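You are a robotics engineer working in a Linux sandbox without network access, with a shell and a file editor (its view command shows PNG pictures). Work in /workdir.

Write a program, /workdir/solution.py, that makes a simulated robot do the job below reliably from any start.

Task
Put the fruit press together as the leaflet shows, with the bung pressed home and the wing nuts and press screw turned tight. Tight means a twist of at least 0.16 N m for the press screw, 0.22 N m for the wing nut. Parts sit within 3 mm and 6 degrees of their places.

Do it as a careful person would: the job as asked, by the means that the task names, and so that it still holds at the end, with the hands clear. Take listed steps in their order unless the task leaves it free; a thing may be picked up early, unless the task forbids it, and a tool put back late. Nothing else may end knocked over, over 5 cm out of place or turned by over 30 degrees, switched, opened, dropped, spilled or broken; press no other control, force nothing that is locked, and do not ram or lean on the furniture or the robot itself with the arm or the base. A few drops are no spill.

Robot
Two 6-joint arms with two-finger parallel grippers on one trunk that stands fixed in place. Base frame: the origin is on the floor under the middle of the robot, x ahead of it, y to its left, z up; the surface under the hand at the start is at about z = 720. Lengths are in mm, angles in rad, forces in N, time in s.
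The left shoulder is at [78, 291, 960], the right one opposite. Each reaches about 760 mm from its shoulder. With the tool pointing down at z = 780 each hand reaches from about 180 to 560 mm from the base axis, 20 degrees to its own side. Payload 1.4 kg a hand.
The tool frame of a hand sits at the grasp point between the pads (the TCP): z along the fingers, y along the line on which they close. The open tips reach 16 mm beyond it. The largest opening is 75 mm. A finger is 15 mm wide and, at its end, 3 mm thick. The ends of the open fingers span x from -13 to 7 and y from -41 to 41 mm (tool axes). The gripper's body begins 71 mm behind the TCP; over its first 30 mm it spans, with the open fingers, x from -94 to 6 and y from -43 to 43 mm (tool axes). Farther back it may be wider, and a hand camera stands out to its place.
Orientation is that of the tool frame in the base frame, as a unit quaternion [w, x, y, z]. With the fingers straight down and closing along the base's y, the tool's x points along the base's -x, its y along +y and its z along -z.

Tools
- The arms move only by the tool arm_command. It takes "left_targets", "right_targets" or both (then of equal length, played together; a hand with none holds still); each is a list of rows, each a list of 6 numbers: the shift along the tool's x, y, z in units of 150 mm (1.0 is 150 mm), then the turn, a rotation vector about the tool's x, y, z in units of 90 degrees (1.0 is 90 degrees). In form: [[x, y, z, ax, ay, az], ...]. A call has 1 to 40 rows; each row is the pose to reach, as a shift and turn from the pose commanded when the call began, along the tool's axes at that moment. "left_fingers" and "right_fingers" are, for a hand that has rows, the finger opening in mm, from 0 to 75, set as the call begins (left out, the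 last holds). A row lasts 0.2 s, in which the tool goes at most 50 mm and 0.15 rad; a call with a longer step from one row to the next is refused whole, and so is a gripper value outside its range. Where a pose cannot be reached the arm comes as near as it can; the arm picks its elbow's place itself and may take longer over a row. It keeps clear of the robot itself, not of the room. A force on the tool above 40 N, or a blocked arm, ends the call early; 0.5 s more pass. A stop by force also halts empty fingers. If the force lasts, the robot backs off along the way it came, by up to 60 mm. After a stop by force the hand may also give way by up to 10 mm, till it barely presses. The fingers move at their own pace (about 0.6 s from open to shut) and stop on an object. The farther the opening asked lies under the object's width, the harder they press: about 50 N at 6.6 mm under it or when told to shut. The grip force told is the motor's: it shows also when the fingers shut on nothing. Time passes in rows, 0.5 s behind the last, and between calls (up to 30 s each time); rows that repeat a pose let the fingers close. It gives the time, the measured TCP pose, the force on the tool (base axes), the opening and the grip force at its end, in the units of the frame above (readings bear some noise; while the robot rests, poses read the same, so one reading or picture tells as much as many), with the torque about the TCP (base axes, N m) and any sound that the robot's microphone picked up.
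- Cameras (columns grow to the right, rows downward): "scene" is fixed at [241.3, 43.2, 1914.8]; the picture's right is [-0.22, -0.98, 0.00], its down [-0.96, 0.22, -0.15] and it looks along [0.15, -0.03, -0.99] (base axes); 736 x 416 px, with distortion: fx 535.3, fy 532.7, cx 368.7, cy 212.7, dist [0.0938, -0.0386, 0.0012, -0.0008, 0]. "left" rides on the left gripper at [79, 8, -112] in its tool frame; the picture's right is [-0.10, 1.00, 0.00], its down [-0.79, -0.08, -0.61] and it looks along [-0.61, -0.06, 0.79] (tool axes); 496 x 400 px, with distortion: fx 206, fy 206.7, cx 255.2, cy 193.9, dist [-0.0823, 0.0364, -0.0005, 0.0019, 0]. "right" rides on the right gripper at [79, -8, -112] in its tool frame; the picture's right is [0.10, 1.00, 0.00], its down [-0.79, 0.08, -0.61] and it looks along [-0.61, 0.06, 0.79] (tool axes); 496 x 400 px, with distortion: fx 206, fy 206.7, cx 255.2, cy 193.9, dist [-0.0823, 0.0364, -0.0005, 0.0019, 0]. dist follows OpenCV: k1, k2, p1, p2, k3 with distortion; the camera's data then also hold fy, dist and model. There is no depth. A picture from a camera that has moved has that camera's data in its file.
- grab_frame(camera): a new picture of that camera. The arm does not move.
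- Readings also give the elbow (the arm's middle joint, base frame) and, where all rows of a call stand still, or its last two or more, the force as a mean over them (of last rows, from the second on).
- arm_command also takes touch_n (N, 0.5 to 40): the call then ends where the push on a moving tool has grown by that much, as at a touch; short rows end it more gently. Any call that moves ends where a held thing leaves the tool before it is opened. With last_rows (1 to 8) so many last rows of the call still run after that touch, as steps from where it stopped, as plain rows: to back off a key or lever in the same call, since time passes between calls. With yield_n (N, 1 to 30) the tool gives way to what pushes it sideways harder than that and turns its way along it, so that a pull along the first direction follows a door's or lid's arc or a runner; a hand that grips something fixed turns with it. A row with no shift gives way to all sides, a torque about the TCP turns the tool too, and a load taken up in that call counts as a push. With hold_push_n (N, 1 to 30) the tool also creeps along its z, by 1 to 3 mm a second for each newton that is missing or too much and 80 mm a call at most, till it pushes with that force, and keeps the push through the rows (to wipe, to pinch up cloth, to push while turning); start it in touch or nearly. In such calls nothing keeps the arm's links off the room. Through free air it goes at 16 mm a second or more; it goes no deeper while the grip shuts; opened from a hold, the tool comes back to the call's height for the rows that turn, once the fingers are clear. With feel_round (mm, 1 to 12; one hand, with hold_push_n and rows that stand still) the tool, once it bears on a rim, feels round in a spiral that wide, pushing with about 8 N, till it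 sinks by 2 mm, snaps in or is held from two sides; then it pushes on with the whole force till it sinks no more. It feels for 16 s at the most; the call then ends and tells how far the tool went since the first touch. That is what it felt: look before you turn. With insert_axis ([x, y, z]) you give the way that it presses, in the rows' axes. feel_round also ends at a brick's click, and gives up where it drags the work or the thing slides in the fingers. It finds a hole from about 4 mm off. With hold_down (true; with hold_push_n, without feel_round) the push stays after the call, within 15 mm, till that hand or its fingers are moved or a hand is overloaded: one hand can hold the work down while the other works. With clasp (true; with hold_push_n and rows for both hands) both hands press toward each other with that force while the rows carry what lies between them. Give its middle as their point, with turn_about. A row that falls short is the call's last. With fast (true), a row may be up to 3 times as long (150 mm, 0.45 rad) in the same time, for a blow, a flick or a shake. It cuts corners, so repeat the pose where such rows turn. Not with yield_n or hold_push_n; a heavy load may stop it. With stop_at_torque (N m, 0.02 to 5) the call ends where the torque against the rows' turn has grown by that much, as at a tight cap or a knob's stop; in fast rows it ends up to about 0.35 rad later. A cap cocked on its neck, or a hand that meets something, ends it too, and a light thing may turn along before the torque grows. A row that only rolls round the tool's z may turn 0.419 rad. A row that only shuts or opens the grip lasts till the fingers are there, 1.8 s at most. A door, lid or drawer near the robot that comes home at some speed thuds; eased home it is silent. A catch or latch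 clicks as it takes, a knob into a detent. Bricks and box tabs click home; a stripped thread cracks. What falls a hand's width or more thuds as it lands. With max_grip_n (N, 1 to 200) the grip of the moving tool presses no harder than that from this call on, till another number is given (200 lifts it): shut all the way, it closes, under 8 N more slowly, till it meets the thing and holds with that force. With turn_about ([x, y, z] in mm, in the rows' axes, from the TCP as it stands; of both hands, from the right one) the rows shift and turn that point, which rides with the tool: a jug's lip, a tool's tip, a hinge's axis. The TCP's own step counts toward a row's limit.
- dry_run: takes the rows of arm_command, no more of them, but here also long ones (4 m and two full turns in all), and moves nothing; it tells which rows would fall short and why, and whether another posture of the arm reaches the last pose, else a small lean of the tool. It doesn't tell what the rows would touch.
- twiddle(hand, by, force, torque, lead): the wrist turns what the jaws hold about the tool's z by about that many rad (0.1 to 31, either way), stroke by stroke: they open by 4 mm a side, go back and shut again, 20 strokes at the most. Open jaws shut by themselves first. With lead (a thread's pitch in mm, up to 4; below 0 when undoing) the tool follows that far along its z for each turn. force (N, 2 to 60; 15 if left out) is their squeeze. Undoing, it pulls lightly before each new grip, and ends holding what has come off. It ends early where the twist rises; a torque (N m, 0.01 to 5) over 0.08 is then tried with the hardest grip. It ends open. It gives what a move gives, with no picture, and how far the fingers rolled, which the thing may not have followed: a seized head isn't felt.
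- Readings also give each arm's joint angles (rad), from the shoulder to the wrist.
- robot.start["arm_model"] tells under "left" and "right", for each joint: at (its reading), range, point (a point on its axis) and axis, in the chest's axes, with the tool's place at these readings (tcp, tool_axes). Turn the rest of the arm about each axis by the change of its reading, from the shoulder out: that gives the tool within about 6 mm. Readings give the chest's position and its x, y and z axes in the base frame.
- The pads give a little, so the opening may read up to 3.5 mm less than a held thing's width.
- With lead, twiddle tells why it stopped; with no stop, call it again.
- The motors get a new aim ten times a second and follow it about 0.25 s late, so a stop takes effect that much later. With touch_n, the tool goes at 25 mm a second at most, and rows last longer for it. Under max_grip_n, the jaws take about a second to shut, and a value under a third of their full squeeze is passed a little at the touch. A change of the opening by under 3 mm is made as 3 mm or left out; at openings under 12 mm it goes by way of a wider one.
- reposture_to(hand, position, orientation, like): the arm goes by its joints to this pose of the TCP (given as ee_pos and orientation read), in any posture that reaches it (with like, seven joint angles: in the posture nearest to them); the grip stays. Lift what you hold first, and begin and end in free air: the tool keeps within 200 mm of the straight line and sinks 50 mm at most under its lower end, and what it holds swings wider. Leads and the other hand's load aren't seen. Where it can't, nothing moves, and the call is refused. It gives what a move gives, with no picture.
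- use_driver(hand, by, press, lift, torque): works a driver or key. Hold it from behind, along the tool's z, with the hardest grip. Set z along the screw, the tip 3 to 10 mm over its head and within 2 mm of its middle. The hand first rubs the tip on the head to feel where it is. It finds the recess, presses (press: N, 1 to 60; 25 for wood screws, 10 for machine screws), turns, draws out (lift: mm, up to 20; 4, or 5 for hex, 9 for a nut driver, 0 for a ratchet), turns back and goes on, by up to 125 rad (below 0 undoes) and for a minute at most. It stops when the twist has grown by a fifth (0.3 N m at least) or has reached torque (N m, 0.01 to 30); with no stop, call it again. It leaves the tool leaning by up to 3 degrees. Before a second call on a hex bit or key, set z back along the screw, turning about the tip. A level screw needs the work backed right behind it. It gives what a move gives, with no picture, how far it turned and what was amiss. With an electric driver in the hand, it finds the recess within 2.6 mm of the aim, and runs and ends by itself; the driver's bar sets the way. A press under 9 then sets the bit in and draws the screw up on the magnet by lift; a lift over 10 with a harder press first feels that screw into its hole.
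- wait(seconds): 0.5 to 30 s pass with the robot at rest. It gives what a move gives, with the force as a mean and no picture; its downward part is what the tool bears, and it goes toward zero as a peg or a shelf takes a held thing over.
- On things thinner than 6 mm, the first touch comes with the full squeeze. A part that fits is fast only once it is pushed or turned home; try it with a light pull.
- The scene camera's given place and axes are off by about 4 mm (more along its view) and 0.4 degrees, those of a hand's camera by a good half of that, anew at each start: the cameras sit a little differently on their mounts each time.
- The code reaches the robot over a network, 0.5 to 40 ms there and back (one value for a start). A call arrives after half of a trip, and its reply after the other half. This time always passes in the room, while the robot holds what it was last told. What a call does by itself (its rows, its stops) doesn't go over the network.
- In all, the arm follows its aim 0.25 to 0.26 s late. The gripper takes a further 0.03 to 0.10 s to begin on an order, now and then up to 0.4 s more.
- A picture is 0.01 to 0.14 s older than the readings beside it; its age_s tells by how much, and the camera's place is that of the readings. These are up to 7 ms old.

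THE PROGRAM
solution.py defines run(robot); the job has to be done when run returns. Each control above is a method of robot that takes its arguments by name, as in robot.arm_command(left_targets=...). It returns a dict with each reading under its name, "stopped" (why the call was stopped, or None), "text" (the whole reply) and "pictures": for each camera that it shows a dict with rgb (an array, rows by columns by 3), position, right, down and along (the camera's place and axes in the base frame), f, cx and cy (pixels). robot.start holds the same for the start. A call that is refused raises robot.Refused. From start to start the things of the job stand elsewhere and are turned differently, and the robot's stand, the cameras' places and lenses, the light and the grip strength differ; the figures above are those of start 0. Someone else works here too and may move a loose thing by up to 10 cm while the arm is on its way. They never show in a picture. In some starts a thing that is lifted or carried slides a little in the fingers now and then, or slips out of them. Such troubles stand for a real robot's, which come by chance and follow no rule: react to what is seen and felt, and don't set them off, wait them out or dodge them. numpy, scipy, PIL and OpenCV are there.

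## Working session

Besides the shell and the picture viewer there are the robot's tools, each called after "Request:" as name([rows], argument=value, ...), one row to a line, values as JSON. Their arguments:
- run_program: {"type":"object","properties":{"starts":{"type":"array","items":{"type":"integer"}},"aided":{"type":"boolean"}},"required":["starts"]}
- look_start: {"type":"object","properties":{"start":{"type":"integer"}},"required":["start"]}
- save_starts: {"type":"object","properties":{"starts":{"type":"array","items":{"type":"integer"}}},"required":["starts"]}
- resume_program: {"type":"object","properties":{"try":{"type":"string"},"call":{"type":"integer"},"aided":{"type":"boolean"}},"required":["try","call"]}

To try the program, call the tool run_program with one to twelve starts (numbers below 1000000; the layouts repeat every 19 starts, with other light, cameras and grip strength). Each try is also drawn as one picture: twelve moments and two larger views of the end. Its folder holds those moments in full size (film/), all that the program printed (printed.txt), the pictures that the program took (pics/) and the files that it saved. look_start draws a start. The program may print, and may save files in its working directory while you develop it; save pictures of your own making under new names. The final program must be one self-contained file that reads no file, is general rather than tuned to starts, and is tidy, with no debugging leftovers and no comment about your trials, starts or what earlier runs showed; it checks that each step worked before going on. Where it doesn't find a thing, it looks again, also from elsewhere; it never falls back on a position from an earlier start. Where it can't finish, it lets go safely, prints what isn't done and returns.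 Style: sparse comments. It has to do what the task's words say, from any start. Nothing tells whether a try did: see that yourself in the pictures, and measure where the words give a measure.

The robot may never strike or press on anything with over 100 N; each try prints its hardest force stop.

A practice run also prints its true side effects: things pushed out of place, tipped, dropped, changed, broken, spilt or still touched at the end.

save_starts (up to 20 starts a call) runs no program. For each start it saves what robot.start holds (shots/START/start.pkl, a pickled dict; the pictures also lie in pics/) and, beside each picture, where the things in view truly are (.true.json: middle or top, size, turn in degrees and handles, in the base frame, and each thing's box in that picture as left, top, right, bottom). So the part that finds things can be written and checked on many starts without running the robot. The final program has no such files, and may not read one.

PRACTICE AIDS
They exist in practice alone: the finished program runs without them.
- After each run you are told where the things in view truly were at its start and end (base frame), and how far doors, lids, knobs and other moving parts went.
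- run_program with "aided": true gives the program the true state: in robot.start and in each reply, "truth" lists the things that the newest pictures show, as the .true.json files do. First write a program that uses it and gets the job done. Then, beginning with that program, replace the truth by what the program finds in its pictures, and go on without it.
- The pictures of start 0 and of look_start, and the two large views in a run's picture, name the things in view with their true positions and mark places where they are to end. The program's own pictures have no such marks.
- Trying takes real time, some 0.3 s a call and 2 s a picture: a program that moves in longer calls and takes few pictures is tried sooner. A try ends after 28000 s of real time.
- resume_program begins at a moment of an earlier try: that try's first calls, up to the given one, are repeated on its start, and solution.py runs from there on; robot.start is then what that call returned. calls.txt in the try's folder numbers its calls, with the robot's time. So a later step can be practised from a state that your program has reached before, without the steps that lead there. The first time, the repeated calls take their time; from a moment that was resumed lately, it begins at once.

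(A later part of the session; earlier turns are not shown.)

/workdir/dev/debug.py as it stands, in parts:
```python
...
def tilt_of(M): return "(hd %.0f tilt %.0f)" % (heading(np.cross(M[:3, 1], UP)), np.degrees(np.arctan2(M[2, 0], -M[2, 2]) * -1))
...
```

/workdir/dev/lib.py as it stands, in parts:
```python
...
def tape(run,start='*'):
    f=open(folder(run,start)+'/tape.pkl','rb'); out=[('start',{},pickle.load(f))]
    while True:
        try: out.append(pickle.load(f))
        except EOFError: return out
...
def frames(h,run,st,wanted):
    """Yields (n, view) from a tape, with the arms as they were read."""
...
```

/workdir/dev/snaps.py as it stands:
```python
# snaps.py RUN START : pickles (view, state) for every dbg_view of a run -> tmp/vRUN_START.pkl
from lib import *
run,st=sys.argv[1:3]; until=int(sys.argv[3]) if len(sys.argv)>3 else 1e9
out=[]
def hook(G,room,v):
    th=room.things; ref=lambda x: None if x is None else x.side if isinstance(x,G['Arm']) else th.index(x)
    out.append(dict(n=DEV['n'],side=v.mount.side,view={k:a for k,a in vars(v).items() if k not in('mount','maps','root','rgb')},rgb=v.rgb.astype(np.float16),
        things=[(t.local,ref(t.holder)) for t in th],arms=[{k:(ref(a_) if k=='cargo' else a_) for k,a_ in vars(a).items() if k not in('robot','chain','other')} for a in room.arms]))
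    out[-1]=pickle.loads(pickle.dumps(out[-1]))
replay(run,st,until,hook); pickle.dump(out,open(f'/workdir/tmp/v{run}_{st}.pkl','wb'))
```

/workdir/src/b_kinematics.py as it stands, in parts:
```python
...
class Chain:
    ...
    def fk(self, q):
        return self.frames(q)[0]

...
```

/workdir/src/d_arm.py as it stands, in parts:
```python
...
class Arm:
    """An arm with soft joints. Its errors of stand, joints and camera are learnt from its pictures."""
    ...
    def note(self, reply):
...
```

Request:
run_program(starts=[19,23,26,28,29,30])

```text
start 19: the program ran to its end; ended at 1072 s after 689 calls; force stops 0; side effects: none; picture: runs/056_start19/film.png
truly, at the start (base frame, mm): strainer disc middle [441.0, 482.0, 730.0], turned 161.0 degrees; basket cage middle [520.0, 337.0, 756.0], turned -175.0 degrees; stave middle [496.0, -82.0, 773.0], turned 0.0 degrees; stave middle [496.0, -124.0, 773.0], turned 0.0 degrees; stave middle [496.0, -166.0, 773.0], turned 0.0 degrees; stave middle [496.0, -208.0, 773.0], turned 0.0 degrees; stave middle [540.0, -82.0, 773.0], turned 0.0 degrees; stave middle [540.0, -124.0, 773.0], turned 0.0 degrees; stave middle [540.0, -166.0, 773.0], turned 0.0 degrees; stave middle [540.0, -208.0, 773.0], turned 0.0 degrees; stave middle [584.0, -82.0, 773.0], turned 0.0 degrees; stave middle [584.0, -124.0, 773.0], turned 0.0 degrees; stave middle [584.0, -166.0, 773.0], turned 0.0 degrees; stave middle [584.0, -208.0, 773.0], turned 0.0 degrees; press ram middle [365.0, 327.0, 764.0], turned 0.0 degrees; cross beam middle [363.0, 99.0, 733.0], turned -90.0 degrees
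truly, at the end (base frame, mm): strainer disc middle [495.0, 111.0, 756.0], turned 163.0 degrees; basket cage middle [495.0, 110.0, 782.0], turned -90.0 degrees; stave middle [535.0, 150.0, 795.0], turned 45.0 degrees; stave middle [481.0, 56.0, 795.0], turned -105.0 degrees; stave middle [549.0, 96.0, 795.0], turned -15.0 degrees; stave middle [441.0, 125.0, 795.0], turned -15.0 degrees; stave middle [549.0, 124.0, 795.0], turned 15.0 degrees; stave middle [509.0, 164.0, 795.0], turned 75.0 degrees; stave middle [480.0, 164.0, 795.0], turned -75.0 degrees; stave middle [510.0, 56.0, 795.0], turned -75.0 degrees; stave middle [455.0, 70.0, 795.0], turned 45.0 degrees; stave middle [441.0, 96.0, 795.0], turned 15.0 degrees; stave middle [534.0, 70.0, 795.0], turned -43.0 degrees; stave middle [455.0, 149.0, 795.0], turned -45.0 degrees; press ram middle [495.0, 111.0, 810.0], turned 1.0 degrees; cross beam middle [363.0, 99.0, 733.0], turned -90.0 degrees
Stopped, as the arm was stopped. Not done: cross beam, wing nuts, press screw.
While clearing off, the arm was stopped.
While clearing off, the arm was stopped.
While clearing off, the arm was stopped.

start 23: the program ran to its end; ended at 2060 s after 1228 calls; force stops 0; side effects: none; picture: runs/056_start23/film.png
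truly, at the start (base frame, mm): strainer disc middle [349.0, 371.0, 730.0], turned -91.0 degrees; basket cage middle [533.0, 215.0, 756.0], turned 143.0 degrees; stave middle [496.0, -182.0, 773.0], turned 0.0 degrees; stave middle [496.0, -224.0, 773.0], turned 0.0 degrees; stave middle [496.0, -266.0, 773.0], turned 0.0 degrees; stave middle [496.0, -308.0, 773.0], turned 0.0 degrees; stave middle [540.0, -182.0, 773.0], turned 0.0 degrees; stave middle [540.0, -224.0, 773.0], turned 0.0 degrees; stave middle [540.0, -266.0, 773.0], turned 0.0 degrees; stave middle [540.0, -308.0, 773.0], turned 0.0 degrees; stave middle [584.0, -182.0, 773.0], turned 0.0 degrees; stave middle [584.0, -224.0, 773.0], turned 0.0 degrees; stave middle [584.0, -266.0, 773.0], turned 0.0 degrees; stave middle [584.0, -308.0, 773.0], turned 0.0 degrees; press ram middle [346.0, 218.0, 764.0], turned -96.0 degrees; cross beam middle [343.0, 1.0, 733.0], turned -74.0 degrees
truly, at the end (base frame, mm): strainer disc middle [495.0, 11.0, 756.0], turned -88.0 degrees; basket cage middle [495.0, 10.0, 782.0], turned 90.0 degrees; stave middle [510.0, 64.0, 795.0], turned -105.0 degrees; stave middle [481.0, -44.0, 795.0], turned -105.0 degrees; stave middle [455.0, 50.0, 795.0], turned -45.0 degrees; stave middle [535.0, -30.0, 795.0], turned -45.0 degrees; stave middle [549.0, -5.0, 795.0], turned -16.0 degrees; stave middle [441.0, 26.0, 795.0], turned -15.0 degrees; stave middle [481.0, 64.0, 795.0], turned -75.0 degrees; stave middle [510.0, -44.0, 795.0], turned -75.0 degrees; stave middle [535.0, 49.0, 795.0], turned 44.0 degrees; stave middle [455.0, -29.0, 795.0], turned 45.0 degrees; stave middle [549.0, 24.0, 795.0], turned 15.0 degrees; stave middle [441.0, -4.0, 795.0],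 turned 13.0 degrees; press ram middle [496.0, 10.0, 810.0], turned -97.0 degrees; cross beam middle [495.0, 9.0, 887.0], turned -90.0 degrees
The press is put together.

start 26: the program ran to its end; ended at 1860 s after 1151 calls; force stops 0; side effects: none; picture: runs/056_start26/film.png
truly, at the start (base frame, mm): strainer disc middle [360.0, 425.0, 730.0], turned 169.0 degrees; basket cage middle [525.0, 307.0, 756.0], turned 66.0 degrees; stave middle [496.0, -132.0, 773.0], turned 0.0 degrees; stave middle [496.0, -174.0, 773.0], turned 0.0 degrees; stave middle [496.0, -216.0, 773.0], turned 0.0 degrees; stave middle [496.0, -258.0, 773.0], turned 0.0 degrees; stave middle [540.0, -132.0, 773.0], turned 0.0 degrees; stave middle [540.0, -174.0, 773.0], turned 0.0 degrees; stave middle [540.0, -216.0, 773.0], turned 0.0 degrees; stave middle [540.0, -258.0, 773.0], turned 0.0 degrees; stave middle [584.0, -132.0, 773.0], turned 0.0 degrees; stave middle [584.0, -174.0, 773.0], turned 0.0 degrees; stave middle [584.0, -216.0, 773.0], turned 0.0 degrees; stave middle [584.0, -258.0, 773.0], turned 0.0 degrees; press ram middle [329.0, 251.0, 764.0], turned -89.0 degrees; cross beam middle [373.0, 54.0, 733.0], turned -68.0 degrees
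truly, at the end (base frame, mm): strainer disc middle [495.0, 61.0, 756.0], turned 173.0 degrees; basket cage middle [495.0, 60.0, 782.0], turned 90.0 degrees; stave middle [480.0, 6.0, 795.0], turned -105.0 degrees; stave middle [549.0, 45.0, 795.0], turned -15.0 degrees; stave middle [510.0, 114.0, 795.0], turned -104.0 degrees; stave middle [441.0, 74.0, 795.0], turned -15.0 degrees; stave middle [480.0, 115.0, 795.0], turned -75.0 degrees; stave middle [509.0, 6.0, 795.0], turned -75.0 degrees; stave middle [535.0, 20.0, 795.0], turned -45.0 degrees; stave middle [456.0, 99.0, 795.0], turned -45.0 degrees; stave middle [535.0, 100.0, 795.0], turned 45.0 degrees; stave middle [455.0, 20.0, 795.0], turned 45.0 degrees; stave middle [549.0, 74.0, 795.0], turned 15.0 degrees; stave middle [441.0, 45.0, 795.0], turned 15.0 degrees; press ram middle [495.0, 61.0, 810.0], turned -100.0 degrees; cross beam middle [495.0, 60.0, 887.0], turned -90.0 degrees
The press is put together.

start 28: the program ran to its end; ended at 2067 s after 1278 calls; force stops 0; side effects: none; picture: runs/056_start28/film.png
truly, at the start (base frame, mm): strainer disc middle [357.0, 316.0, 730.0], turned -2.0 degrees; basket cage middle [542.0, 191.0, 756.0], turned -117.0 degrees; stave middle [496.0, -232.0, 773.0], turned 0.0 degrees; stave middle [496.0, -274.0, 773.0], turned 0.0 degrees; stave middle [496.0, -316.0, 773.0], turned 0.0 degrees; stave middle [496.0, -358.0, 773.0], turned 0.0 degrees; stave middle [540.0, -232.0, 773.0], turned 0.0 degrees; stave middle [540.0, -274.0, 773.0], turned 0.0 degrees; stave middle [540.0, -316.0, 773.0], turned 0.0 degrees; stave middle [540.0, -358.0, 773.0], turned 0.0 degrees; stave middle [584.0, -232.0, 773.0], turned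 0.0 degrees; stave middle [584.0, -274.0, 773.0], turned 0.0 degrees; stave middle [584.0, -316.0, 773.0], turned 0.0 degrees; stave middle [584.0, -358.0, 773.0], turned 0.0 degrees; press ram middle [355.0, 145.0, 764.0], turned 142.0 degrees; cross beam middle [354.0, -90.0, 733.0], turned -82.0 degrees
truly, at the end (base frame, mm): strainer disc middle [495.0, -39.0, 756.0], turned -1.0 degrees; basket cage middle [495.0, -40.0, 782.0], turned -90.0 degrees; stave middle [509.0, 14.0, 795.0], turned -104.0 degrees; stave middle [549.0, -55.0, 795.0], turned -15.0 degrees; stave middle [440.0, -25.0, 795.0], turned 165.0 degrees; stave middle [480.0, -94.0, 795.0], turned 75.0 degrees; stave middle [480.0, 14.0, 795.0], turned 105.0 degrees; stave middle [509.0, -94.0, 795.0], turned -76.0 degrees; stave middle [455.0, 0.0, 795.0], turned -45.0 degrees; stave middle [534.0, -80.0, 795.0], turned -45.0 degrees; stave middle [534.0, -1.0, 795.0], turned 45.0 degrees; stave middle [455.0, -79.0, 795.0], turned 45.0 degrees; stave middle [441.0, -55.0, 795.0], turned 15.0 degrees; stave middle [549.0, -26.0, 795.0], turned 15.0 degrees; press ram middle [495.0, -40.0, 810.0], turned 143.0 degrees; cross beam middle [496.0, -40.0, 887.0], turned -90.0 degrees
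The press is put together.

start 29: the program ran to its end; ended at 1825 s after 1140 calls; force stops 0; side effects: none; picture: runs/056_start29/film.png
truly, at the start (base frame, mm): strainer disc middle [389.0, 358.0, 730.0], turned 7.0 degrees; basket cage middle [565.0, 361.0, 756.0], turned 100.0 degrees; stave middle [496.0, -132.0, 773.0], turned 0.0 degrees; stave middle [496.0, -174.0, 773.0], turned 0.0 degrees; stave middle [496.0, -216.0, 773.0], turned 0.0 degrees; stave middle [496.0, -258.0, 773.0], turned 0.0 degrees; stave middle [540.0, -132.0, 773.0], turned 0.0 degrees; stave middle [540.0, -174.0, 773.0], turned 0.0 degrees; stave middle [540.0, -216.0, 773.0], turned 0.0 degrees; stave middle [540.0, -258.0, 773.0], turned 0.0 degrees; stave middle [584.0, -132.0, 773.0], turned 0.0 degrees; stave middle [584.0, -174.0, 773.0], turned 0.0 degrees; stave middle [584.0, -216.0, 773.0], turned 0.0 degrees; stave middle [584.0, -258.0, 773.0], turned 0.0 degrees; press ram middle [420.0, 169.0, 764.0], turned -62.0 degrees; cross beam middle [302.0, 154.0, 733.0], turned 81.0 degrees
truly, at the end (base frame, mm): strainer disc middle [495.0, 61.0, 756.0], turned 7.0 degrees; basket cage middle [495.0, 60.0, 782.0], turned 90.0 degrees; stave middle [481.0, 6.0, 795.0], turned -105.0 degrees; stave middle [509.0, 114.0, 795.0], turned -105.0 degrees; stave middle [441.0, 75.0, 795.0], turned -15.0 degrees; stave middle [509.0, 6.0, 795.0], turned -76.0 degrees; stave middle [549.0, 45.0, 795.0], turned -15.0 degrees; stave middle [480.0, 114.0, 795.0], turned -76.0 degrees; stave middle [534.0, 20.0, 795.0], turned -45.0 degrees; stave middle [456.0, 100.0, 795.0], turned -45.0 degrees; stave middle [535.0, 100.0, 795.0], turned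 45.0 degrees; stave middle [455.0, 20.0, 795.0], turned 45.0 degrees; stave middle [549.0, 74.0, 795.0], turned 15.0 degrees; stave middle [441.0, 45.0, 795.0], turned 15.0 degrees; press ram middle [494.0, 61.0, 810.0], turned -69.0 degrees; cross beam middle [494.0, 60.0, 887.0], turned 90.0 degrees
The press is put together.

start 30: the program ran to its end; ended at 2009 s after 1175 calls; force stops 0; side effects: none; picture: runs/056_start30/film.png
truly, at the start (base frame, mm): strainer disc middle [433.0, 457.0, 730.0], turned 40.0 degrees; basket cage middle [546.0, 291.0, 756.0], turned 176.0 degrees; stave middle [496.0, -82.0, 773.0], turned 0.0 degrees; stave middle [496.0, -124.0, 773.0], turned 0.0 degrees; stave middle [496.0, -166.0, 773.0], turned 0.0 degrees; stave middle [496.0, -208.0, 773.0], turned 0.0 degrees; stave middle [540.0, -82.0, 773.0], turned 0.0 degrees; stave middle [540.0, -124.0, 773.0], turned 0.0 degrees; stave middle [540.0, -166.0, 773.0], turned 0.0 degrees; stave middle [540.0, -208.0, 773.0], turned 0.0 degrees; stave middle [584.0, -82.0, 773.0], turned 0.0 degrees; stave middle [584.0, -124.0, 773.0], turned 0.0 degrees; stave middle [584.0, -166.0, 773.0], turned 0.0 degrees; stave middle [584.0, -208.0, 773.0], turned 0.0 degrees; press ram middle [376.0, 287.0, 764.0], turned -79.0 degrees; cross beam middle [310.0, 69.0, 733.0], turned -82.0 degrees
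truly, at the end (base frame, mm): basket cage middle [495.0, 110.0, 782.0], turned -90.0 degrees; stave middle [535.0, 150.0, 795.0], turned 45.0 degrees; stave middle [480.0, 56.0, 795.0], turned -105.0 degrees; stave middle [549.0, 96.0, 795.0], turned -15.0 degrees; stave middle [441.0, 125.0, 795.0], turned -15.0 degrees; stave middle [549.0, 124.0, 795.0], turned 15.0 degrees; stave middle [509.0, 164.0, 795.0], turned 75.0 degrees; stave middle [480.0, 165.0, 795.0], turned -75.0 degrees; stave middle [509.0, 56.0, 795.0], turned -75.0 degrees; stave middle [455.0, 71.0, 795.0], turned 45.0 degrees; stave middle [441.0, 96.0, 795.0], turned 15.0 degrees; stave middle [534.0, 70.0, 795.0], turned -45.0 degrees; stave middle [455.0, 150.0, 795.0], turned -45.0 degrees; press ram middle [495.0, 109.0, 810.0], turned -80.0 degrees; cross beam middle [494.0, 110.0, 887.0], turned -90.0 degrees; wing nut middle [495.0, 10.0, 900.0], turned -23.0 degrees
The press is put together.
```

```bash
cd /workdir; for s in 19 23 26 28 29 30; do echo "== $s"; grep 'FAILED\|STOPPED\|MAKE\|RAKE\|ram at\|CRASH' runs/056_start$s/log.txt | cut -c1-220 | head -24; done
```

```text
== 19
541/110 895   ram at [ 1.09  1.83 -0.09] 0.87 60 cage [ 0.08 -0.25  0.03] left (hd -120 tilt -5)
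558/113 922   ram at [-0.19  0.97 -0.07] 0.88 60 cage [-0.05 -0.32  0.02] left (hd -120 tilt -5)
600/121 997 STOPPED None ["row 1 (row 1: the arm would meet the robot's body; short by 5.0 mm and 0.0 rad)"]
604/121 1001 FAILED the arm was stopped 
605/121 1001 STOPPED None ["row 1 (row 1: the arm would meet the robot's body; short by 13.0 mm and 0.0 rad)"]
609/121 1005 FAILED the arm was stopped 
610/121 1006 STOPPED None ["row 1 (row 1: the arm would meet the robot's body; short by 12.0 mm and 0.0 rad)"]
614/121 1009 FAILED the arm was stopped 
615/121 1010 STOPPED None ["row 1 (row 1: the arm would meet the robot's body; short by 13.0 mm and 0.0 rad)"]
619/121 1013 FAILED the arm was stopped 
620/121 1014 STOPPED None ["row 1 (row 1: the arm would meet the robot's body; short by 13.0 mm and 0.0 rad)"]
624/121 1017 FAILED the arm was stopped 
625/121 1018 STOPPED None ["row 1 (row 1: the arm would meet the robot's body; short by 11.0 mm and 0.0 rad)"]
629/121 1022 FAILED the arm was stopped 
630/121 1022 STOPPED None ["row 1 (row 1: the arm would meet the robot's body; short by 13.0 mm and 0.0 rad)"]
634/121 1026 FAILED the arm was stopped 
635/121 1026 STOPPED None ["row 1 (row 1: the arm would meet the robot's body; short by 13.0 mm and 0.0 rad)"]
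639/121 1030 FAILED the arm was stopped 
640/121 1030 STOPPED None ["row 1 (row 1: the arm would meet the robot's body; short by 13.0 mm and 0.0 rad)"]
644/121 1034 FAILED the arm was stopped 
645/121 1035 STOPPED None ["row 1 (row 1: the arm would meet the robot's body; short by 13.0 mm and 0.0 rad)"]
649/121 1038 FAILED the arm was stopped 
650/121 1039 STOPPED None ["row 1 (row 1: the arm would meet the robot's body; short by 13.0 mm and 0.0 rad)"]
654/121 1042 FAILED the arm was stopped 
== 23
27/12 65 FAILED the bung lies otherwise 
104/25 201 FAILED the strainer disc is not where it was 
519/114 860 FAILED the stave is not seated 
579/126 973   ram at [-1.42  5.39 -0.06] 0.72 62 cage [0.15 0.32 0.04] left (hd -140 tilt -15)
599/129 1013   ram at [ 1.35  0.1  -0.08] 0.92 60 cage [0.29 0.51 0.03] left (hd -140 tilt -15)
== 26
102/22 204 FAILED the strainer disc is not where it was 
519/109 872   ram at [-1.76  2.53 -0.06] 0.81 61 cage [-0.22  0.1   0.04] left (hd -140 tilt -5)
539/112 902   ram at [ 0.19  0.92 -0.07] 0.91 60 cage [-0.21  0.12  0.04] left (hd -140 tilt -5)
== 28
116/27 208 FAILED the basket cage is not where it was 
122/30 220 FAILED the basket cage lies otherwise 
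562/117 924   ram at [ 0.06 -0.38 -0.08] 0.87 60 cage [-0.34 -0.5   0.04] right (hd 141 tilt -15)
600/124 1002 STOPPED stopped in row 4 (left hand): the held thing left the tool; the commanded pose is now the measured one []
604/124 1006 FAILED the arm was stopped 
610/124 1020 STOPPED None ["row 4 (row 4: the arm would meet the robot's body; short by 7.0 mm and 0.0 rad)"]
614/124 1024 FAILED the arm was stopped 
617/125 1029 FAILED the wing nut lies otherwise 
635/128 1062 STOPPED None ["row 4 (row 4: the arm would meet the robot's body; short by 4.0 mm and 0.0 rad)"]
639/128 1065 FAILED the arm was stopped 
908/163 1482 FAILED the wing nut lies otherwise 
== 29
106/24 199 STOPPED stopped in row 8 (left hand): the held thing left the tool; the commanded pose is now the measured one []
110/24 202 FAILED the arm was stopped 
527/112 853   ram at [-0.92  0.76 -0.05] 0.84 60 cage [-0.03 -0.41  0.03] left (hd -140 tilt -15)
== 30
293/57 551 FAILED the stave doesn't go in 
566/114 978   ram at [-2.3   0.26 -0.07] 0.84 62 cage [ 0.06 -0.18  0.02] left (hd -140 tilt -15)
584/117 1007   ram at [ 0.47 -0.92 -0.09] 0.84 62 cage [0.05 0.05 0.01] left (hd -140 tilt -15)
875/161 1507 STOPPED stopped in row 11 (left hand): the held thing left the tool; the commanded pose is now the measured one []
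879/161 1510 FAILED the arm was stopped 
```

```bash
cd /workdir; n=$(grep -n 'SAVE 15' runs/056_start19/log.txt | cut -d: -f1); tail -n +$n runs/056_start19/log.txt | grep -v weigh | cut -c1-260 | head -50
```

```text
558/113 922 SAVE 15 press ram
558/113 922 plan wing nut 5.11 carries 1 left tilts (hd -88 tilt 0) (hd -45 tilt 0) width 11 to [360.0 462.3 724.9 yaw 135.0 slant 36.0]
560/114 926   camera [-1.18  0.65 -1.4 ] [0.12 0.02 0.01] 202.11 269.68 wing nut[405.1 -2.4 728.9 yaw 91.4 slant 90.0]
560/114 926   alike [66.6  65.8  64.68 61.21]
560/114 926   try wing nut[405.2 -2.3 728.9 yaw 91.3 slant 90.0] 0.83
560/114 926   alike [65.67 65.53 66.54 60.7 ]
560/114 926   try wing nut[405.4 -3.1 728.4 yaw 91.7 slant 90.0] 0.80
560/114 926   alike [43.99 44.72]
560/114 926   try wing nut[407.1 -2.8 733.6 yaw 88.1 slant 125.0] 0.52
560/114 926   alike [13.24 16.58  4.18  9.99  9.58 10.61]
560/114 926   try wing nut[410.2 -2.1 720.0 yaw 62.6 slant 0.0] 0.26
560/114 926   alike [19.42 23.19  8.83  5.38 19.62  2.9 ]
560/114 926   try wing nut[411.6 -2.1 720.0 yaw 55.5 slant 0.0] 0.35
560/114 926   spot wing nut[405.2 -2.3 728.9 yaw 91.3 slant 90.0] 0.80 82 0.69
562/115 929   camera [-1.44  1.02 -1.  ] [ 0.1  -0.02  0.01] 140.02 140.33 wing nut[404.6 -1.9 728.9 yaw 91.8 slant 90.0]
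562/115 929   alike [60.75 60.6  43.91 48.79]
562/115 929   try wing nut[404.6 -2.0 728.9 yaw 91.9 slant 90.0] 0.84
562/115 929   alike [59.5  59.61 41.67 48.59]
562/115 929   try wing nut[404.6 -2.2 728.4 yaw 91.8 slant 90.0] 0.79
562/115 929   alike [35.21 34.77]
562/115 929   try wing nut[406.5 -2.0 733.6 yaw 85.5 slant 125.0] 0.43
562/115 929   alike [25.78 26.59 12.82  5.78 -4.92  6.6 ]
562/115 929   try wing nut[416.0 -12.7 720.0 yaw 133.6 slant 0.0] 0.36
562/115 929   spot wing nut[404.6 -2.0 728.9 yaw 91.9 slant 90.0] 0.80 70 0.66
564/115 932   at grasp [-0.06  0.65 -1.16]
565/115 933   gap 10.50 11 [-0.83 -0.23 -2.4 ]
568/116 940   in hand [ 0.22 -0.13 -0.28  0.05 -1.12  0.33] 0.57 0.60 35
569/116 944   settled [-0.51  0.15  1.43]
573/116 948   back out 15
577/117 954   alike [54.5  53.39  8.79 16.85 27.81  9.33]
577/117 954   try wing nut[361.1 464.3 720.0 yaw 134.8 slant 0.0] 0.80
577/117 954   alike [53.53 53.47  8.54 16.75 26.34  9.42]
577/117 954   try wing nut[361.1 464.3 720.0 yaw 134.7 slant 0.0] 0.76
577/117 954   alike [10.16 12.23]
577/117 954   try wing nut[355.7 460.4 733.5 yaw 123.5 slant 125.0] 0.28
577/117 954   alike [11.43 15.38  5.06 11.57]
577/117 954   try wing nut[361.8 463.9 728.4 yaw 108.0 slant 89.8] 0.31
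577/117 954 FIND? wing nut[361.1 464.3 720.0 yaw 134.8 slant 0.0]
579/118 958   alike [37.82 38.76 10.36 19.68 19.41  7.43]
579/118 958   try wing nut[360.7 463.6 720.1 yaw 135.1 slant 0.0] 0.58
579/118 958   alike [37.85 38.79 10.91 19.65 19.74  7.42]
579/118 958   try wing nut[360.7 463.6 720.1 yaw 135.1 slant 0.0] 0.55
579/118 958   alike [3.81 4.03]
579/118 958   try wing nut[360.4 462.9 733.5 yaw 160.9 slant 124.9] 0.17
579/118 958   alike [12.2  16.84  2.16  6.38]
579/118 958   try wing nut[348.7 450.1 728.4 yaw 135.6 slant 90.0] 0.27
579/118 958 FIND wing nut[360.7 463.6 720.1 yaw 135.1 slant 0.0]
579/118 958 SAVE 16 cross beam
579/118 958 plan wing nut 6.19 carries 1 right tilts (hd 77 tilt 40) (hd -0 tilt 40) width 11 to [340.0 -97.7 724.9 yaw 0.0 slant 36.0]
582/119 968   camera [-0.53 -1.32 -0.97] [-0.12  0.06 -0.  ] 327.85 347.81 wing nut[477.9 -24.3 728.4 yaw 77.0 slant 88.8]
```

```bash
cd /workdir; n=$(grep -n 'SAVE 16' runs/056_start19/log.txt | cut -d: -f1); tail -n +$n runs/056_start19/log.txt | grep -v 'weigh\|alike\| try ' | cut -c1-260 | head -24; cat src/b_kinematics.py; cat dev/lib.py | head -80
```

```text
579/118 958 SAVE 16 cross beam
579/118 958 plan wing nut 6.19 carries 1 right tilts (hd 77 tilt 40) (hd -0 tilt 40) width 11 to [340.0 -97.7 724.9 yaw 0.0 slant 36.0]
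582/119 968   camera [-0.53 -1.32 -0.97] [-0.12  0.06 -0.  ] 327.85 347.81 wing nut[477.9 -24.3 728.4 yaw 77.0 slant 88.8]
582/119 968   spot wing nut[476.8 -29.3 728.5 yaw 78.8 slant 88.7] 0.45 58 0.82
584/120 971   camera [-0.85 -1.51 -1.16] [-0.15  0.04 -0.07] 92.88 87.44 wing nut[476.4 -29.9 728.5 yaw 81.5 slant 88.7]
584/120 971   spot wing nut[478.4 -25.2 728.5 yaw 82.1 slant 88.8] 0.60 26 0.24
589/120 978   at grasp [-0.22  0.64  0.56]
590/120 978   gap 10.20 11 [-2.59  1.96 -0.48]
593/121 986   in hand [ 0.49  0.05  0.03  0.17 -0.39  0.39] 0.69 0.63 49
594/121 990   settled [ 0.7  -0.01  0.63]
598/121 994   back out 30
600/121 997 STOPPED None ["row 1 (row 1: the arm would meet the robot's body; short by 5.0 mm and 0.0 rad)"]
604/121 1001 FAILED the arm was stopped 
605/121 1001 STOPPED None ["row 1 (row 1: the arm would meet the robot's body; short by 13.0 mm and 0.0 rad)"]
609/121 1005 FAILED the arm was stopped 
610/121 1006 STOPPED None ["row 1 (row 1: the arm would meet the robot's body; short by 12.0 mm and 0.0 rad)"]
614/121 1009 FAILED the arm was stopped 
615/121 1010 STOPPED None ["row 1 (row 1: the arm would meet the robot's body; short by 13.0 mm and 0.0 rad)"]
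619/121 1013 FAILED the arm was stopped 
620/121 1014 STOPPED None ["row 1 (row 1: the arm would meet the robot's body; short by 13.0 mm and 0.0 rad)"]
624/121 1017 FAILED the arm was stopped 
625/121 1018 STOPPED None ["row 1 (row 1: the arm would meet the robot's body; short by 11.0 mm and 0.0 rad)"]
629/121 1022 FAILED the arm was stopped 
630/121 1022 STOPPED None ["row 1 (row 1: the arm would meet the robot's body; short by 13.0 mm and 0.0 rad)"]


# ---------------------------------------------------------------- kinematics

JOINTS = [0, 1, 3, 4, 5, 6]
SWING_ACROSS = 1.22
UPRIGHT = np.array([0, 0, 0, 0, np.pi / 2, 0])


class Chain:
    """The arm's joints as the controller knows them."""

    def __init__(self, start, side):
        model = start["arm_model"][side]
        chest = np.round(start["chest position"], -1)
        self.zero = np.array(model["at"])[JOINTS]
        self.limits = np.array(model["range"])[JOINTS]
        self.limits[0, 1] = min(self.limits[0, 1], SWING_ACROSS)
        self.points = np.array(model["point"])[JOINTS] + chest
        self.axes = unit(np.array(model["axis"])[JOINTS])
        R = Rotation.from_matrix(np.array(model["tool_axes"]).T).as_matrix()
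        self.tool = pose(R, np.array(model["tcp"]) + chest)
        self.cross = skew(self.axes)
        self.cross2 = self.cross @ self.cross
        tool, points, axes = self.frames(UPRIGHT)
        self.shoulder = np.r_[points[0, :2], points[1, 2]]
        self.hand = np.sign(axes[0, 2])
        self.lead = points[1, 0] - points[0, 0]
        self.links = np.linalg.norm(np.diff(points[1:4], axis=0), axis=1)
        self.crook = np.arctan2(*(points[3] - points[2])[::2])
        self.neck = points[4, 2] - points[3, 2]
        self.wrist = np.array([points[3, 0] - tool[0, 3], 0, points[4, 2] - tool[2, 3], 1])

    def frames(self, q):
        """Tool pose, joint points and joint axes, for any stack of joint readings."""
        d = (np.asarray(q) - self.zero)[..., None, None]
        steps = np.eye(3) + np.sin(d) * self.cross + (1 - np.cos(d)) * self.cross2
        R, p = np.broadcast_to(np.eye(3), steps.shape[:-3] + (3, 3)), 0.0
        points, axes = [], []
        for j in range(6):
            points.append(R @ self.points[j] + p)
            axes.append(R @ self.axes[j])
            R = R @ steps[..., j, :, :]
            p = points[-1] - R @ self.points[j]
        return pose(R, p) @ self.tool, np.stack(points, -2), np.stack(axes, -2)

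    def fk(self, q):
        return self.frames(q)[0]

    def jacobian(self, q, point=None):
        M, points, axes = self.frames(q)
        point = M[..., :3, 3] if point is None else point
        lever = np.cross(axes, point[..., None, :] - points)
        return np.swapaxes(np.concatenate([lever, axes], -1), -1, -2)

    def ik(self, goals):
        """Joint angles for a stack of tool poses; out of reach, the elbow is bent the wrong way."""
        wx, wy, wz = np.moveaxis((goals @ self.wrist)[..., :3] - self.shoulder, -1, 0)
        swing = np.arctan2(wy, wx)
        c, s = np.cos(swing)[..., None], np.sin(swing)[..., None]
        out = c * goals[..., 0, :3] + s * goals[..., 1, :3]
        side = c * goals[..., 1, :3] - s * goals[..., 0, :3]
        pitch = np.arctan2(-out[..., 2], -goals[..., 2, 2]) + np.pi
        r = np.hypot(wx, wy) - self.lead - self.neck * np.sin(pitch)
        h = wz - self.neck * np.cos(pitch)
        a, b = self.links
        fold = (r * r + h * h - a * a - b * b) / (2 * a * b)
        bend = np.arccos(np.clip(fold, -1, 1))
        lift = np.arctan2(r, h) - np.arctan2(b * np.sin(bend), a + b * np.cos(bend))
        elbow = bend - self.crook - np.maximum(fold - 1, 0)
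        yaw = np.pi / 2 - self.hand * np.arcsin(np.clip(side[..., 2], -1, 1))
        roll = self.hand * np.arctan2(side[..., 0], side[..., 1])
        return np.stack([self.hand * swing, lift, elbow, pitch - lift - elbow, yaw, roll], -1)

    def loads(self, q):
        """The weight of the hand and the links as a torque on each joint, N m."""
        M, points, axes = self.frames(q)
        shoulder, elbow, wrist = (points[..., j, :] for j in (1, 2, 3))
        masses = ((0.35, (M @ (-44, 0, -165, 1))[..., :3], 6), (0.6, (M @ (-40, 0, -95, 1))[..., :3], 6),
                  (0.4, wrist, 3), (0.9, (elbow + wrist) / 2, 3), (1.3, (shoulder + elbow) / 2, 2))
        return sum(-9.81e-3 * kg * np.cross(axes, centre[..., None, :] - points)[..., 2] * (np.arange(6) < joints)
                   for kg, centre, joints in masses)
import sys,glob,pickle,os,time
os.environ['OMP_NUM_THREADS']=os.environ['OPENBLAS_NUM_THREADS']='1'
for f in sorted(glob.glob('/workdir/src/*.py'))+['/workdir/dev/debug.py']: exec(compile(open(f).read(),f,'exec'))
DEV['dir']='/workdir/tmp'
def sheet(ims,cols,name='a'):
    h=max(i.shape[0] for i in ims); w=max(i.shape[1] for i in ims)
    ims=[np.pad(i,((0,h-i.shape[0]),(0,w-i.shape[1]),(0,0))) for i in ims]
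    while len(ims)%cols: ims.append(ims[0]*0)
    cv2.imwrite(f'/workdir/tmp/{name}.png',np.vstack([np.hstack(ims[i:i+cols]) for i in range(0,len(ims),cols)]))
class End(BaseException): pass
def folder(run,start='*'): return glob.glob(f'/workdir/runs/{int(run):03d}_start{start}')[0]
class Replay:
    class Refused(Exception): pass
    def __init__(s,run,start='*',until=1e9):
        s.f=open(folder(run,start)+'/tape.pkl','rb'); s.start=pickle.load(s.f); s.until=until; DEV.update(n=0,calls=0,t=0.)
    def __getattr__(s,name):
        def call(**k):
            if DEV['calls']>=s.until: raise End('until')
            try: n,_,r=pickle.load(s.f)
            except EOFError: raise End('tape out')
            if n!=name: raise End(f'diverged at {DEV["calls"]}: {name} for {n}')
            DEV['calls']+=1; DEV['n']+=name=='grab_frame'; DEV['t']=r.get('time',DEV['t']); return r
        return call
def tape(run,start='*'):
    f=open(folder(run,start)+'/tape.pkl','rb'); out=[('start',{},pickle.load(f))]
    while True:
        try: out.append(pickle.load(f))
        except EOFError: return out
def plot(curves,w=260,h=260,dots=True,title=''):
    im=np.full((h,w,3),255,np.uint8); A=np.vstack([np.c_[x,y] for x,y in curves]); lo,hi=A.min(0),A.max(0); hi=hi+1e-6
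    f=lambda x,y: np.int32((np.c_[x,y]-lo)/(hi-lo)*[w-20,-(h-34)]+[10,h-16])
    if lo[1]<0<hi[1]: cv2.polylines(im,[f([lo[0],hi[0]],[0,0])],False,(200,200,200))
    for (x,y),c in zip(curves,itertools.cycle([(200,0,0),(0,0,220),(0,150,0),(0,150,200),(150,0,150),(0,0,0)])):
        if dots!='only': cv2.polylines(im,[f(x,y)],False,c,1,cv2.LINE_AA)
        if dots:
            for p in f(x,y): cv2.circle(im,tuple(p),1,c,-1)
    cv2.putText(im,'%s y %.2f..%.2f'%(title,lo[1],hi[1]),(2,12),0,.4,(0,0,0)); cv2.putText(im,'x %.2f..%.2f'%(lo[0],hi[0]),(2,h-3),0,.4,(0,0,0)); return im
import io,contextlib,types
def replay(run,st,until=1e9,hook=None):
    """Runs the run's own solution.py on its tape; returns its module namespace with ['H']."""
    G={}; exec(compile(open(folder(run,st)+'/solution.py').read(),'sol','exec'),G)
    R=Replay(run,st,until); G['DEV']=DEV; DEV['log']=io.StringIO(); G['Tap']=lambda r:r; G['save_state']=lambda h,*a:G.update(H=h)
    G['dbg_view']=lambda room,v,text='': hook and hook(G,room,v)
    try: G['run'](R)
    except (End,Exception) as e: print("replay end:",e)
    DEV['log']=None; return G
def job(run,st,name=None):
    h=Job(Replay(run,st))
    if name: load_state(h,name if '/' in name else folder(run,st)+'/'+name+'.pkl')
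    return h
def snaps(run,st):
    """Yields (n, job, view) with the state as it was at each dbg_view."""
    f=f'/workdir/tmp/v{run}_{st}.pkl'
    if not os.path.exists(f): os.system(f'cd /workdir/dev; python3 snaps.py {run} {st} >/dev/null')
    h=job(run,st); th=h.room.things; ref=lambda x: None if x is None else getattr(h,x) if isinstance(x,str) else th[x]
    for s in pickle.load(open(f,'rb')):
        for t,(l,o) in zip(th,s['things']): t.local,t.holder=l,ref(o)
        h.room.area=WORK_AREA[:2]+around(h.base.middle,510)[2:]
        for a,d in zip(h.arms,s['arms']): vars(a).update(d); a.cargo=ref(a.cargo)
        v=View.__new__(View); vars(v).update(s['view']); v.mount=getattr(h,s['side']); v.maps={}; v.rgb=s['rgb'].astype(np.float32); v.root=np.sqrt(v.rgb+10); v.n=s['n']
        yield s['n'],h,v
RUNS={s:r for r,ss in ((22,(0,1,3,4,5,6)),(23,(7,8,9,10,11,13)),(24,(14,15,16,17,18)),(21,(2,12))) for s in ss}
def assemble(h):
    b=h.base; h.strainer.put(b.pose@shift(z=FLOOR),b); h.cage.put(b.pose@pose(rz(90),(0,0,FLOOR)),b)
    for s,slot in zip(h.staves,SLOTS): s.put(h.cage.pose@slot,h.cage)
    h.ram.put(b.pose@shift(z=FLOOR+20),b); h.beam.put(b.pose@pose(rz(90),(0,0,SHOULDER)),b); h.bung.put(b.pose@shift(DRAIN,0,FLOOR-7.2),b)
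def topview(h,x=(250,780),y=(-480,330),sc=.55,text='',extra=()):
    im=np.full((int((x[1]-x[0])*sc),int((y[1]-y[0])*sc),3),235,np.uint8)
    f=lambda P: np.int32(np.c_[(y[1]-P[:,1])*sc,(x[1]-P[:,0])*sc]*8)
    col=dict(steel=(170,170,170),cream=(255,60,60),brown=(60,90,130),wood=(90,170,220),red=(40,40,200),brass=(0,160,0),black=(0,0,0))
    S=[(carry(t.pose,s),t) for t in h.room.known() for s in t.part.solids]
    for P,t in sorted(S,key=lambda a:a[0][:,2].max()+1000*(a[1].part.size<30)):
        c=col[t.part.colour] if t is not h.leaflet else (200,220,220)
        if t is h.base and P[:,2].max()<TABLE+18: c=(120,120,200)
        if t is h.base and P[:,2].max()>TABLE+36: c=(70,70,70)
        if t is h.base and 18<P[:,2].max()-TABLE<27: cv2.polylines(im,[cv2.convexHull(f(P))],True,c,1,cv2.LINE_AA,3); continue
        cv2.fillConvexPoly(im,cv2.convexHull(f(P)),c,cv2.LINE_AA,3)
    for P,c in extra: cv2.polylines(im,[f(np.array(P))],False,c,1,cv2.LINE_AA,3)
    cv2.putText(im,str(text),(3,16),0,.6,(0,0,0),2); return im
def frames(h,run,st,wanted):
```

```bash
cd /workdir; grep -l "robot's body\|robot itself\|would meet" runs/0[3-5]*/log.txt 2>/dev/null | while read f; do echo $f $(grep -c "would meet" $f); done; grep -h "would meet" runs/*/log.txt | sed 's/.*would meet/would meet/; s/;.*//' | sort | uniq -c
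```

```text
runs/041_start2/log.txt 7
runs/045_start12/log.txt 1
runs/045_start4/log.txt 1
runs/052_start9/log.txt 1
runs/056_start19/log.txt 18
runs/056_start28/log.txt 2
     31 would meet the robot's body
```

```bash
cd /workdir/dev; cat > t76.py <<'EOF'
from lib import *
for run,st in ((41,2),(45,12),(45,4),(52,9),(56,19),(56,28)):
    T=tape(run,st); 
    class R: start=T[0][2]
    arms={s:Arm(R,s) for s in('left','right')}; n=0
    for i,(name,k,r) in enumerate(T):
        if any('reach' in a and 'body' in str(b) for a,b in r.items()):
            side='left' if 'left_targets' in k else 'right'; a=arms[side]; a.note(r)
            M=a.chain.fk(a.motors); _,P,_=a.chain.frames(a.motors)
            print(run,st,i,side,'q',a.motors,'tcp',M[:3,3].round(),tilt_of(M),'cam',(M@a.lens)[:3,3].round(),'J',P[2:].round().tolist(),[b for x,b in r.items() if 'reach' in x][0][-32:]); n+=1
            if n>2: break
EOF
python3 t76.py
```

```text
41 2 49 left q [ 1.3   1.07  1.33  0.55  2.11 -1.88] tcp [ 313. -162.  760.] (hd -180 tilt -33) cam [ 319. -166.  896.] J [[126.0, 58.0, 1088.0], [182.0, -144.0, 948.0], [196.0, -196.0, 883.0], [205.0, -159.0, 846.0]] dy; short by 7.0 mm and 0.0 rad)
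41 2 54 left q [ 1.31  1.01  1.34  0.6   2.1  -1.91] tcp [ 308. -164.  782.] (hd 178 tilt -32) cam [ 314. -170.  919.] J [[122.0, 65.0, 1101.0], [178.0, -144.0, 972.0], [192.0, -195.0, 907.0], [201.0, -159.0, 869.0]] dy; short by 4.0 mm and 0.0 rad)
41 2 59 left q [ 1.31  1.01  1.34  0.6   2.11 -1.89] tcp [ 307. -162.  781.] (hd 179 tilt -32) cam [ 314. -168.  918.] J [[122.0, 65.0, 1100.0], [178.0, -144.0, 971.0], [191.0, -195.0, 905.0], [200.0, -158.0, 868.0]] dy; short by 4.0 mm and 0.0 rad)
45 12 113 right q [0.84 0.72 1.85 0.08 2.05 0.67] tcp [406.   4. 761.] (hd 2 tilt 39) cam [274.  -7. 800.] J [[191.0, -155.0, 1158.0], [313.0, -20.0, 984.0], [360.0, 32.0, 937.0], [359.0, 6.0, 891.0]]  short by 15.0 mm and 0.052 rad)Traceback (most recent call last):
  File "/workdir/dev/t76.py", line 3, in <module>
    T=tape(run,st);
  File "/workdir/dev/lib.py", line 25, in tape
    f=open(folder(run,start)+'/tape.pkl','rb'); out=[('start',{},pickle.load(f))]
FileNotFoundError: [Errno 2] No such file or directory: '/workdir/runs/045_start4/tape.pkl'
```

View /workdir/runs/056_start19/film.png

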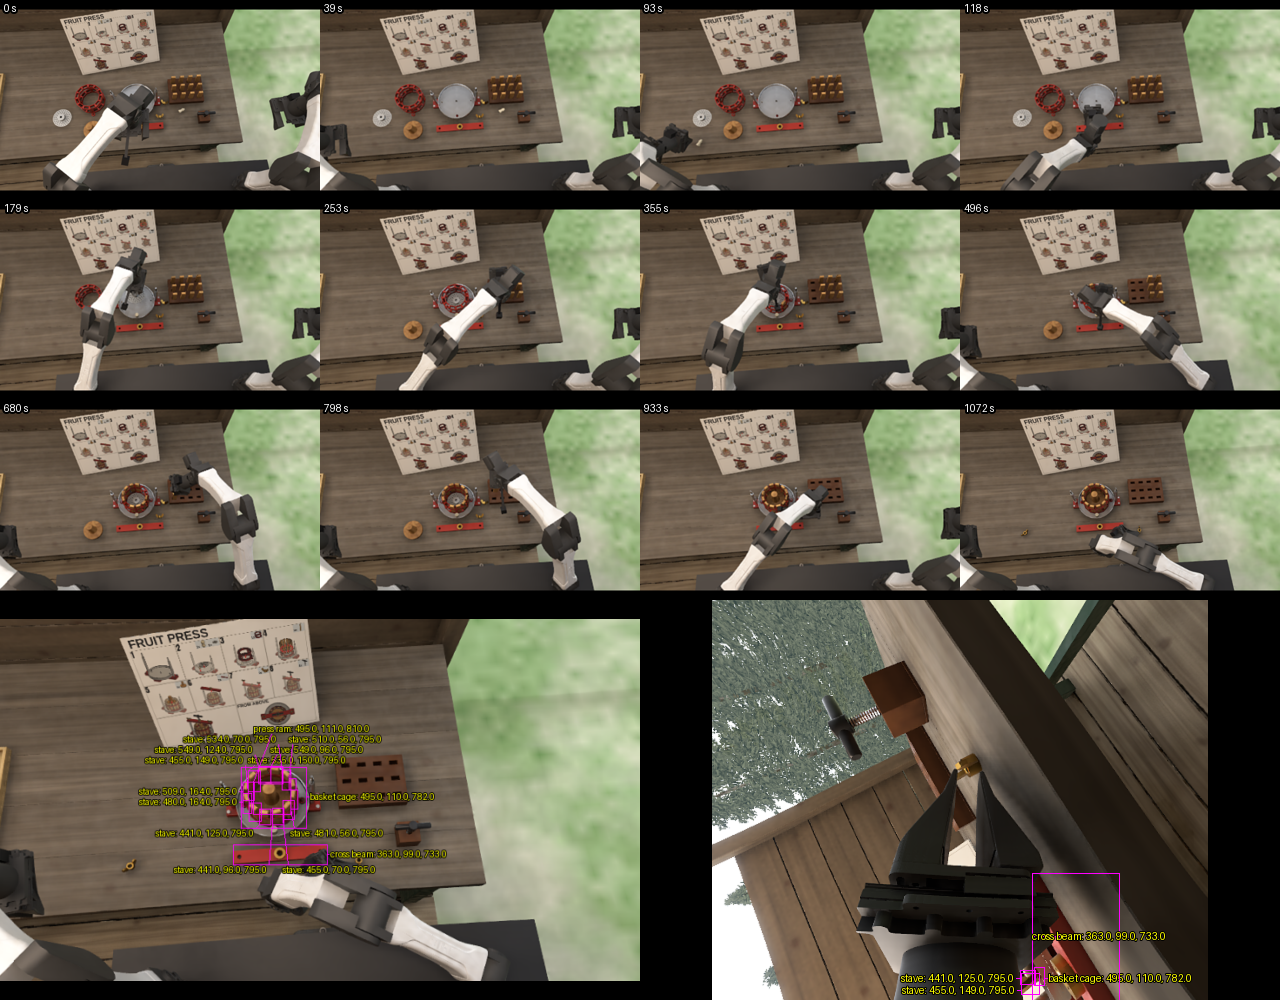

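```bash
cd /workdir/dev; sed -i 's/(45,4),//' t76.py; python3 t76.py 2>&1 | tail -8; grep -l dry_run ../exp/*.py; python3 - <<'EOF'
from lib import *
T=tape(56,19); s=T[0][2]
print(s['text'][:1500]); print(s['arm_model'].keys()); print([k for k in s])
for n,k,r in T[600:606]: print(n,{a:(np.round(b,3).tolist() if 'targets' in a else b) for a,b in k.items()}, r['text'][:300])
EOF
```

```text
41 2 59 left q [ 1.31  1.01  1.34  0.6   2.11 -1.89] tcp [ 307. -162.  781.] (hd 179 tilt -32) cam [ 314. -168.  918.] J [[122.0, 65.0, 1100.0], [178.0, -144.0, 971.0], [191.0, -195.0, 905.0], [200.0, -158.0, 868.0]] dy; short by 4.0 mm and 0.0 rad)
45 12 113 right q [0.84 0.72 1.85 0.08 2.05 0.67] tcp [406.   4. 761.] (hd 2 tilt 39) cam [274.  -7. 800.] J [[191.0, -155.0, 1158.0], [313.0, -20.0, 984.0], [360.0, 32.0, 937.0], [359.0, 6.0, 891.0]]  short by 15.0 mm and 0.052 rad)
Traceback (most recent call last):
  File "/workdir/dev/t76.py", line 3, in <module>
    T=tape(run,st);
  File "/workdir/dev/lib.py", line 25, in tape
    f=open(folder(run,start)+'/tape.pkl','rb'); out=[('start',{},pickle.load(f))]
FileNotFoundError: [Errno 2] No such file or directory: '/workdir/runs/052_start9/tape.pkl'
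time: 0.0
left_ee_pos: [254.6, 106.5, 1023.3]
left_orientation: [0.007, 0.002, 1.0, 0.002]
left_contact_force: [0.7, 0.3, 1.0]
left_ft_torque: [-0.01, -0.03, 0.02]
left_finger_gap: 75.0
left_gripper_force: 0.1
left_joint angles: [0.688, 0.14, 0.0, 1.503, 1.492, 1.583, 0.684]
left_elbow: [104.0, 264.2, 1220.9]
right_ee_pos: [267.2, -455.1, 1019.6]
right_orientation: [-0.004, 0.003, 1.0, -0.004]
right_contact_force: [0.5, -0.9, -0.3]
right_ft_torque: [-0.03, 0.03, -0.01]
right_finger_gap: 75.0
right_gripper_force: 0.1
right_joint angles: [-0.548, 0.099, 0.0, 1.564, 1.48, 1.581, -0.541]
right_elbow: [99.9, -323.9, 1223.0]
chest position: [0.2, -0.1, 959.8]
chest axes: [[1.0, 0.0004, 0.0], [-0.0004, 1.0, 0.0], [0.0, 0.0, 1.0]]
dict_keys(['left', 'right'])
['stopped', 'text', 'time', 'left_ee_pos', 'left_orientation', 'left_contact_force', 'left_ft_torque', 'left_finger_gap', 'left_gripper_force', 'left_joint angles', 'left_elbow', 'right_ee_pos', 'right_orientation', 'right_contact_force', 'right_ft_torque', 'right_finger_gap', 'right_gripper_force', 'right_joint angles', 'right_elbow', 'chest position', 'chest axes', 'pictures', 'arm_model']
arm_command {'right_targets': [[-0.08, -0.085, -0.059, -0.009, -0.007, 0.018], [-0.104, -0.135, -0.077, -0.007, -0.007, 0.016], [-0.127, -0.186, -0.094, -0.006, -0.007, 0.014], [-0.147, -0.229, -0.109, -0.005, -0.007, 0.011], [-0.16, -0.258, -0.119, -0.004, -0.007, 0.01], [-0.167, -0.273, -0.124, -0.003, -0.007, 0.009], [-0.167, -0.273, -0.124, -0.003, -0.007, 0.009]]} time: 997.2
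left_ee_pos: [230.6, 523.0, 1008.5]
left_orientation: [0.04, -0.09, 0.995, -0.001]
left_contact_force: [-1.1, -1.1, -1.7]
left_ft_torque: [-0.01, 0.01, 0.01]
left_finger_gap: 16.2
left_gripper_force: 0.1
left_joint angles: [-0.853, 0.113, 0.0, 1.581, 1.389, 1.513, -0.674]
left_elbow: [93
wait {'seconds': 0.5} time: 998.2
left_ee_pos: [230.6, 522.7, 1008.7]
left_orientation: [0.04, -0.09, 0.995, -0.001]
left_contact_force: [-1.2, -0.6, -1.0]
left_mean force: [-0.85, -0.79, -0.71]
left_ft_torque: [0.06, 0.03, -0.01]
left_finger_gap: 16.2
left_gripper_force: 0.2
left_joint angles: [-0.853, 0.113, 0.0, 1.581
reposture_to {'hand': 'right', 'position': [310.6139482675418, -72.29634939564437, 742.9017376073393], 'like': [1.1034397046455933, 1.1215047763785901, 0.0, 1.4716592037789338, 1.1082641540889064, 2.589589693848203, 1.0889865525747677], 'orientation': [0.30669114870570313, -0.14077277645657402, 0.8380422154372906, -0.4287292967120878]} time: 998.9
left_ee_pos: [230.7, 522.7, 1008.7]
left_orientation: [0.041, -0.089, 0.995, -0.001]
left_contact_force: [-0.6, -0.7, -1.1]
left_ft_torque: [0.01, -0.01, 0.0]
left_finger_gap: 16.2
left_gripper_force: 0.1
left_joint angles: [-0.853, 0.113, 0.0, 1.581, 1.389, 1.513, -0.674]
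left_elbow: [9
wait {'seconds': 0.5} time: 999.9
left_ee_pos: [230.7, 522.8, 1008.8]
left_orientation: [0.041, -0.089, 0.995, -0.001]
left_contact_force: [-0.1, -0.4, 0.5]
left_mean force: [-0.61, -0.6, -0.87]
left_ft_torque: [0.02, 0.04, -0.02]
left_finger_gap: 16.2
left_gripper_force: 0.1
left_joint angles: [-0.853, 0.113, 0.0, 1.58,
reposture_to {'hand': 'left', 'position': [230.71571979001348, 522.804750107287, 1008.796952202181], 'like': [-0.8535299483498123, 0.11270051047938655, 0.0, 1.5804522898968316, 1.389692284955439, 1.5133011357093078, -0.6739815994013761], 'orientation': [0.0410829578451194, -0.08877967354146847, 0.9952035645175452, -0.00047467055796208046]} time: 1000.6
left_ee_pos: [230.9, 523.0, 1008.7]
left_orientation: [0.041, -0.089, 0.995, 0.0]
left_contact_force: [-0.4, 0.1, -0.1]
left_ft_torque: [0.02, 0.03, 0.03]
left_finger_gap: 16.2
left_gripper_force: 0.1
left_joint angles: [-0.853, 0.113, 0.0, 1.581, 1.388, 1.515, -0.674]
left_elbow: [93.1
arm_command {'right_targets': [[-0.067, -0.099, -0.042, 0.001, -0.002, 0.003], [-0.108, -0.184, -0.071, 0.003, -0.002, -0.001], [-0.147, -0.266, -0.103, 0.005, -0.003, -0.0], [-0.186, -0.344, -0.142, 0.007, -0.005, -0.0], [-0.22, -0.421, -0.18, 0.007, -0.006, -0.0], [-0.289, -0.487, -0.234, 0.002, -0.009, 0.009], [-0.323, -0.564, -0.273, 0.002, -0.009, 0.009], [-0.358, -0.641, -0.313, 0.002, -0.009, 0.009], [-0.388, -0.707, -0.347, 0.002, -0.009, 0.01], [-0.407, -0.751, -0.369, 0.002, -0.009, 0.01], [-0.416, -0.774, -0.38, 0.002, -0.009, 0.01], [-0.416, -0.774, -0.38, 0.002, -0.009, 0.01]]} time: 1001.4
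left_ee_pos: [230.9, 523.0, 1008.7]
left_orientation: [0.041, -0.089, 0.995, 0.0]
left_contact_force: [-0.4, 0.2, 0.2]
left_ft_torque: [-0.01, 0.03, -0.01]
left_finger_gap: 16.2
left_gripper_force: 0.1
left_joint angles: [-0.853, 0.113, 0.0, 1.581, 1.388, 1.515, -0.674]
left_elbow: [93.
```

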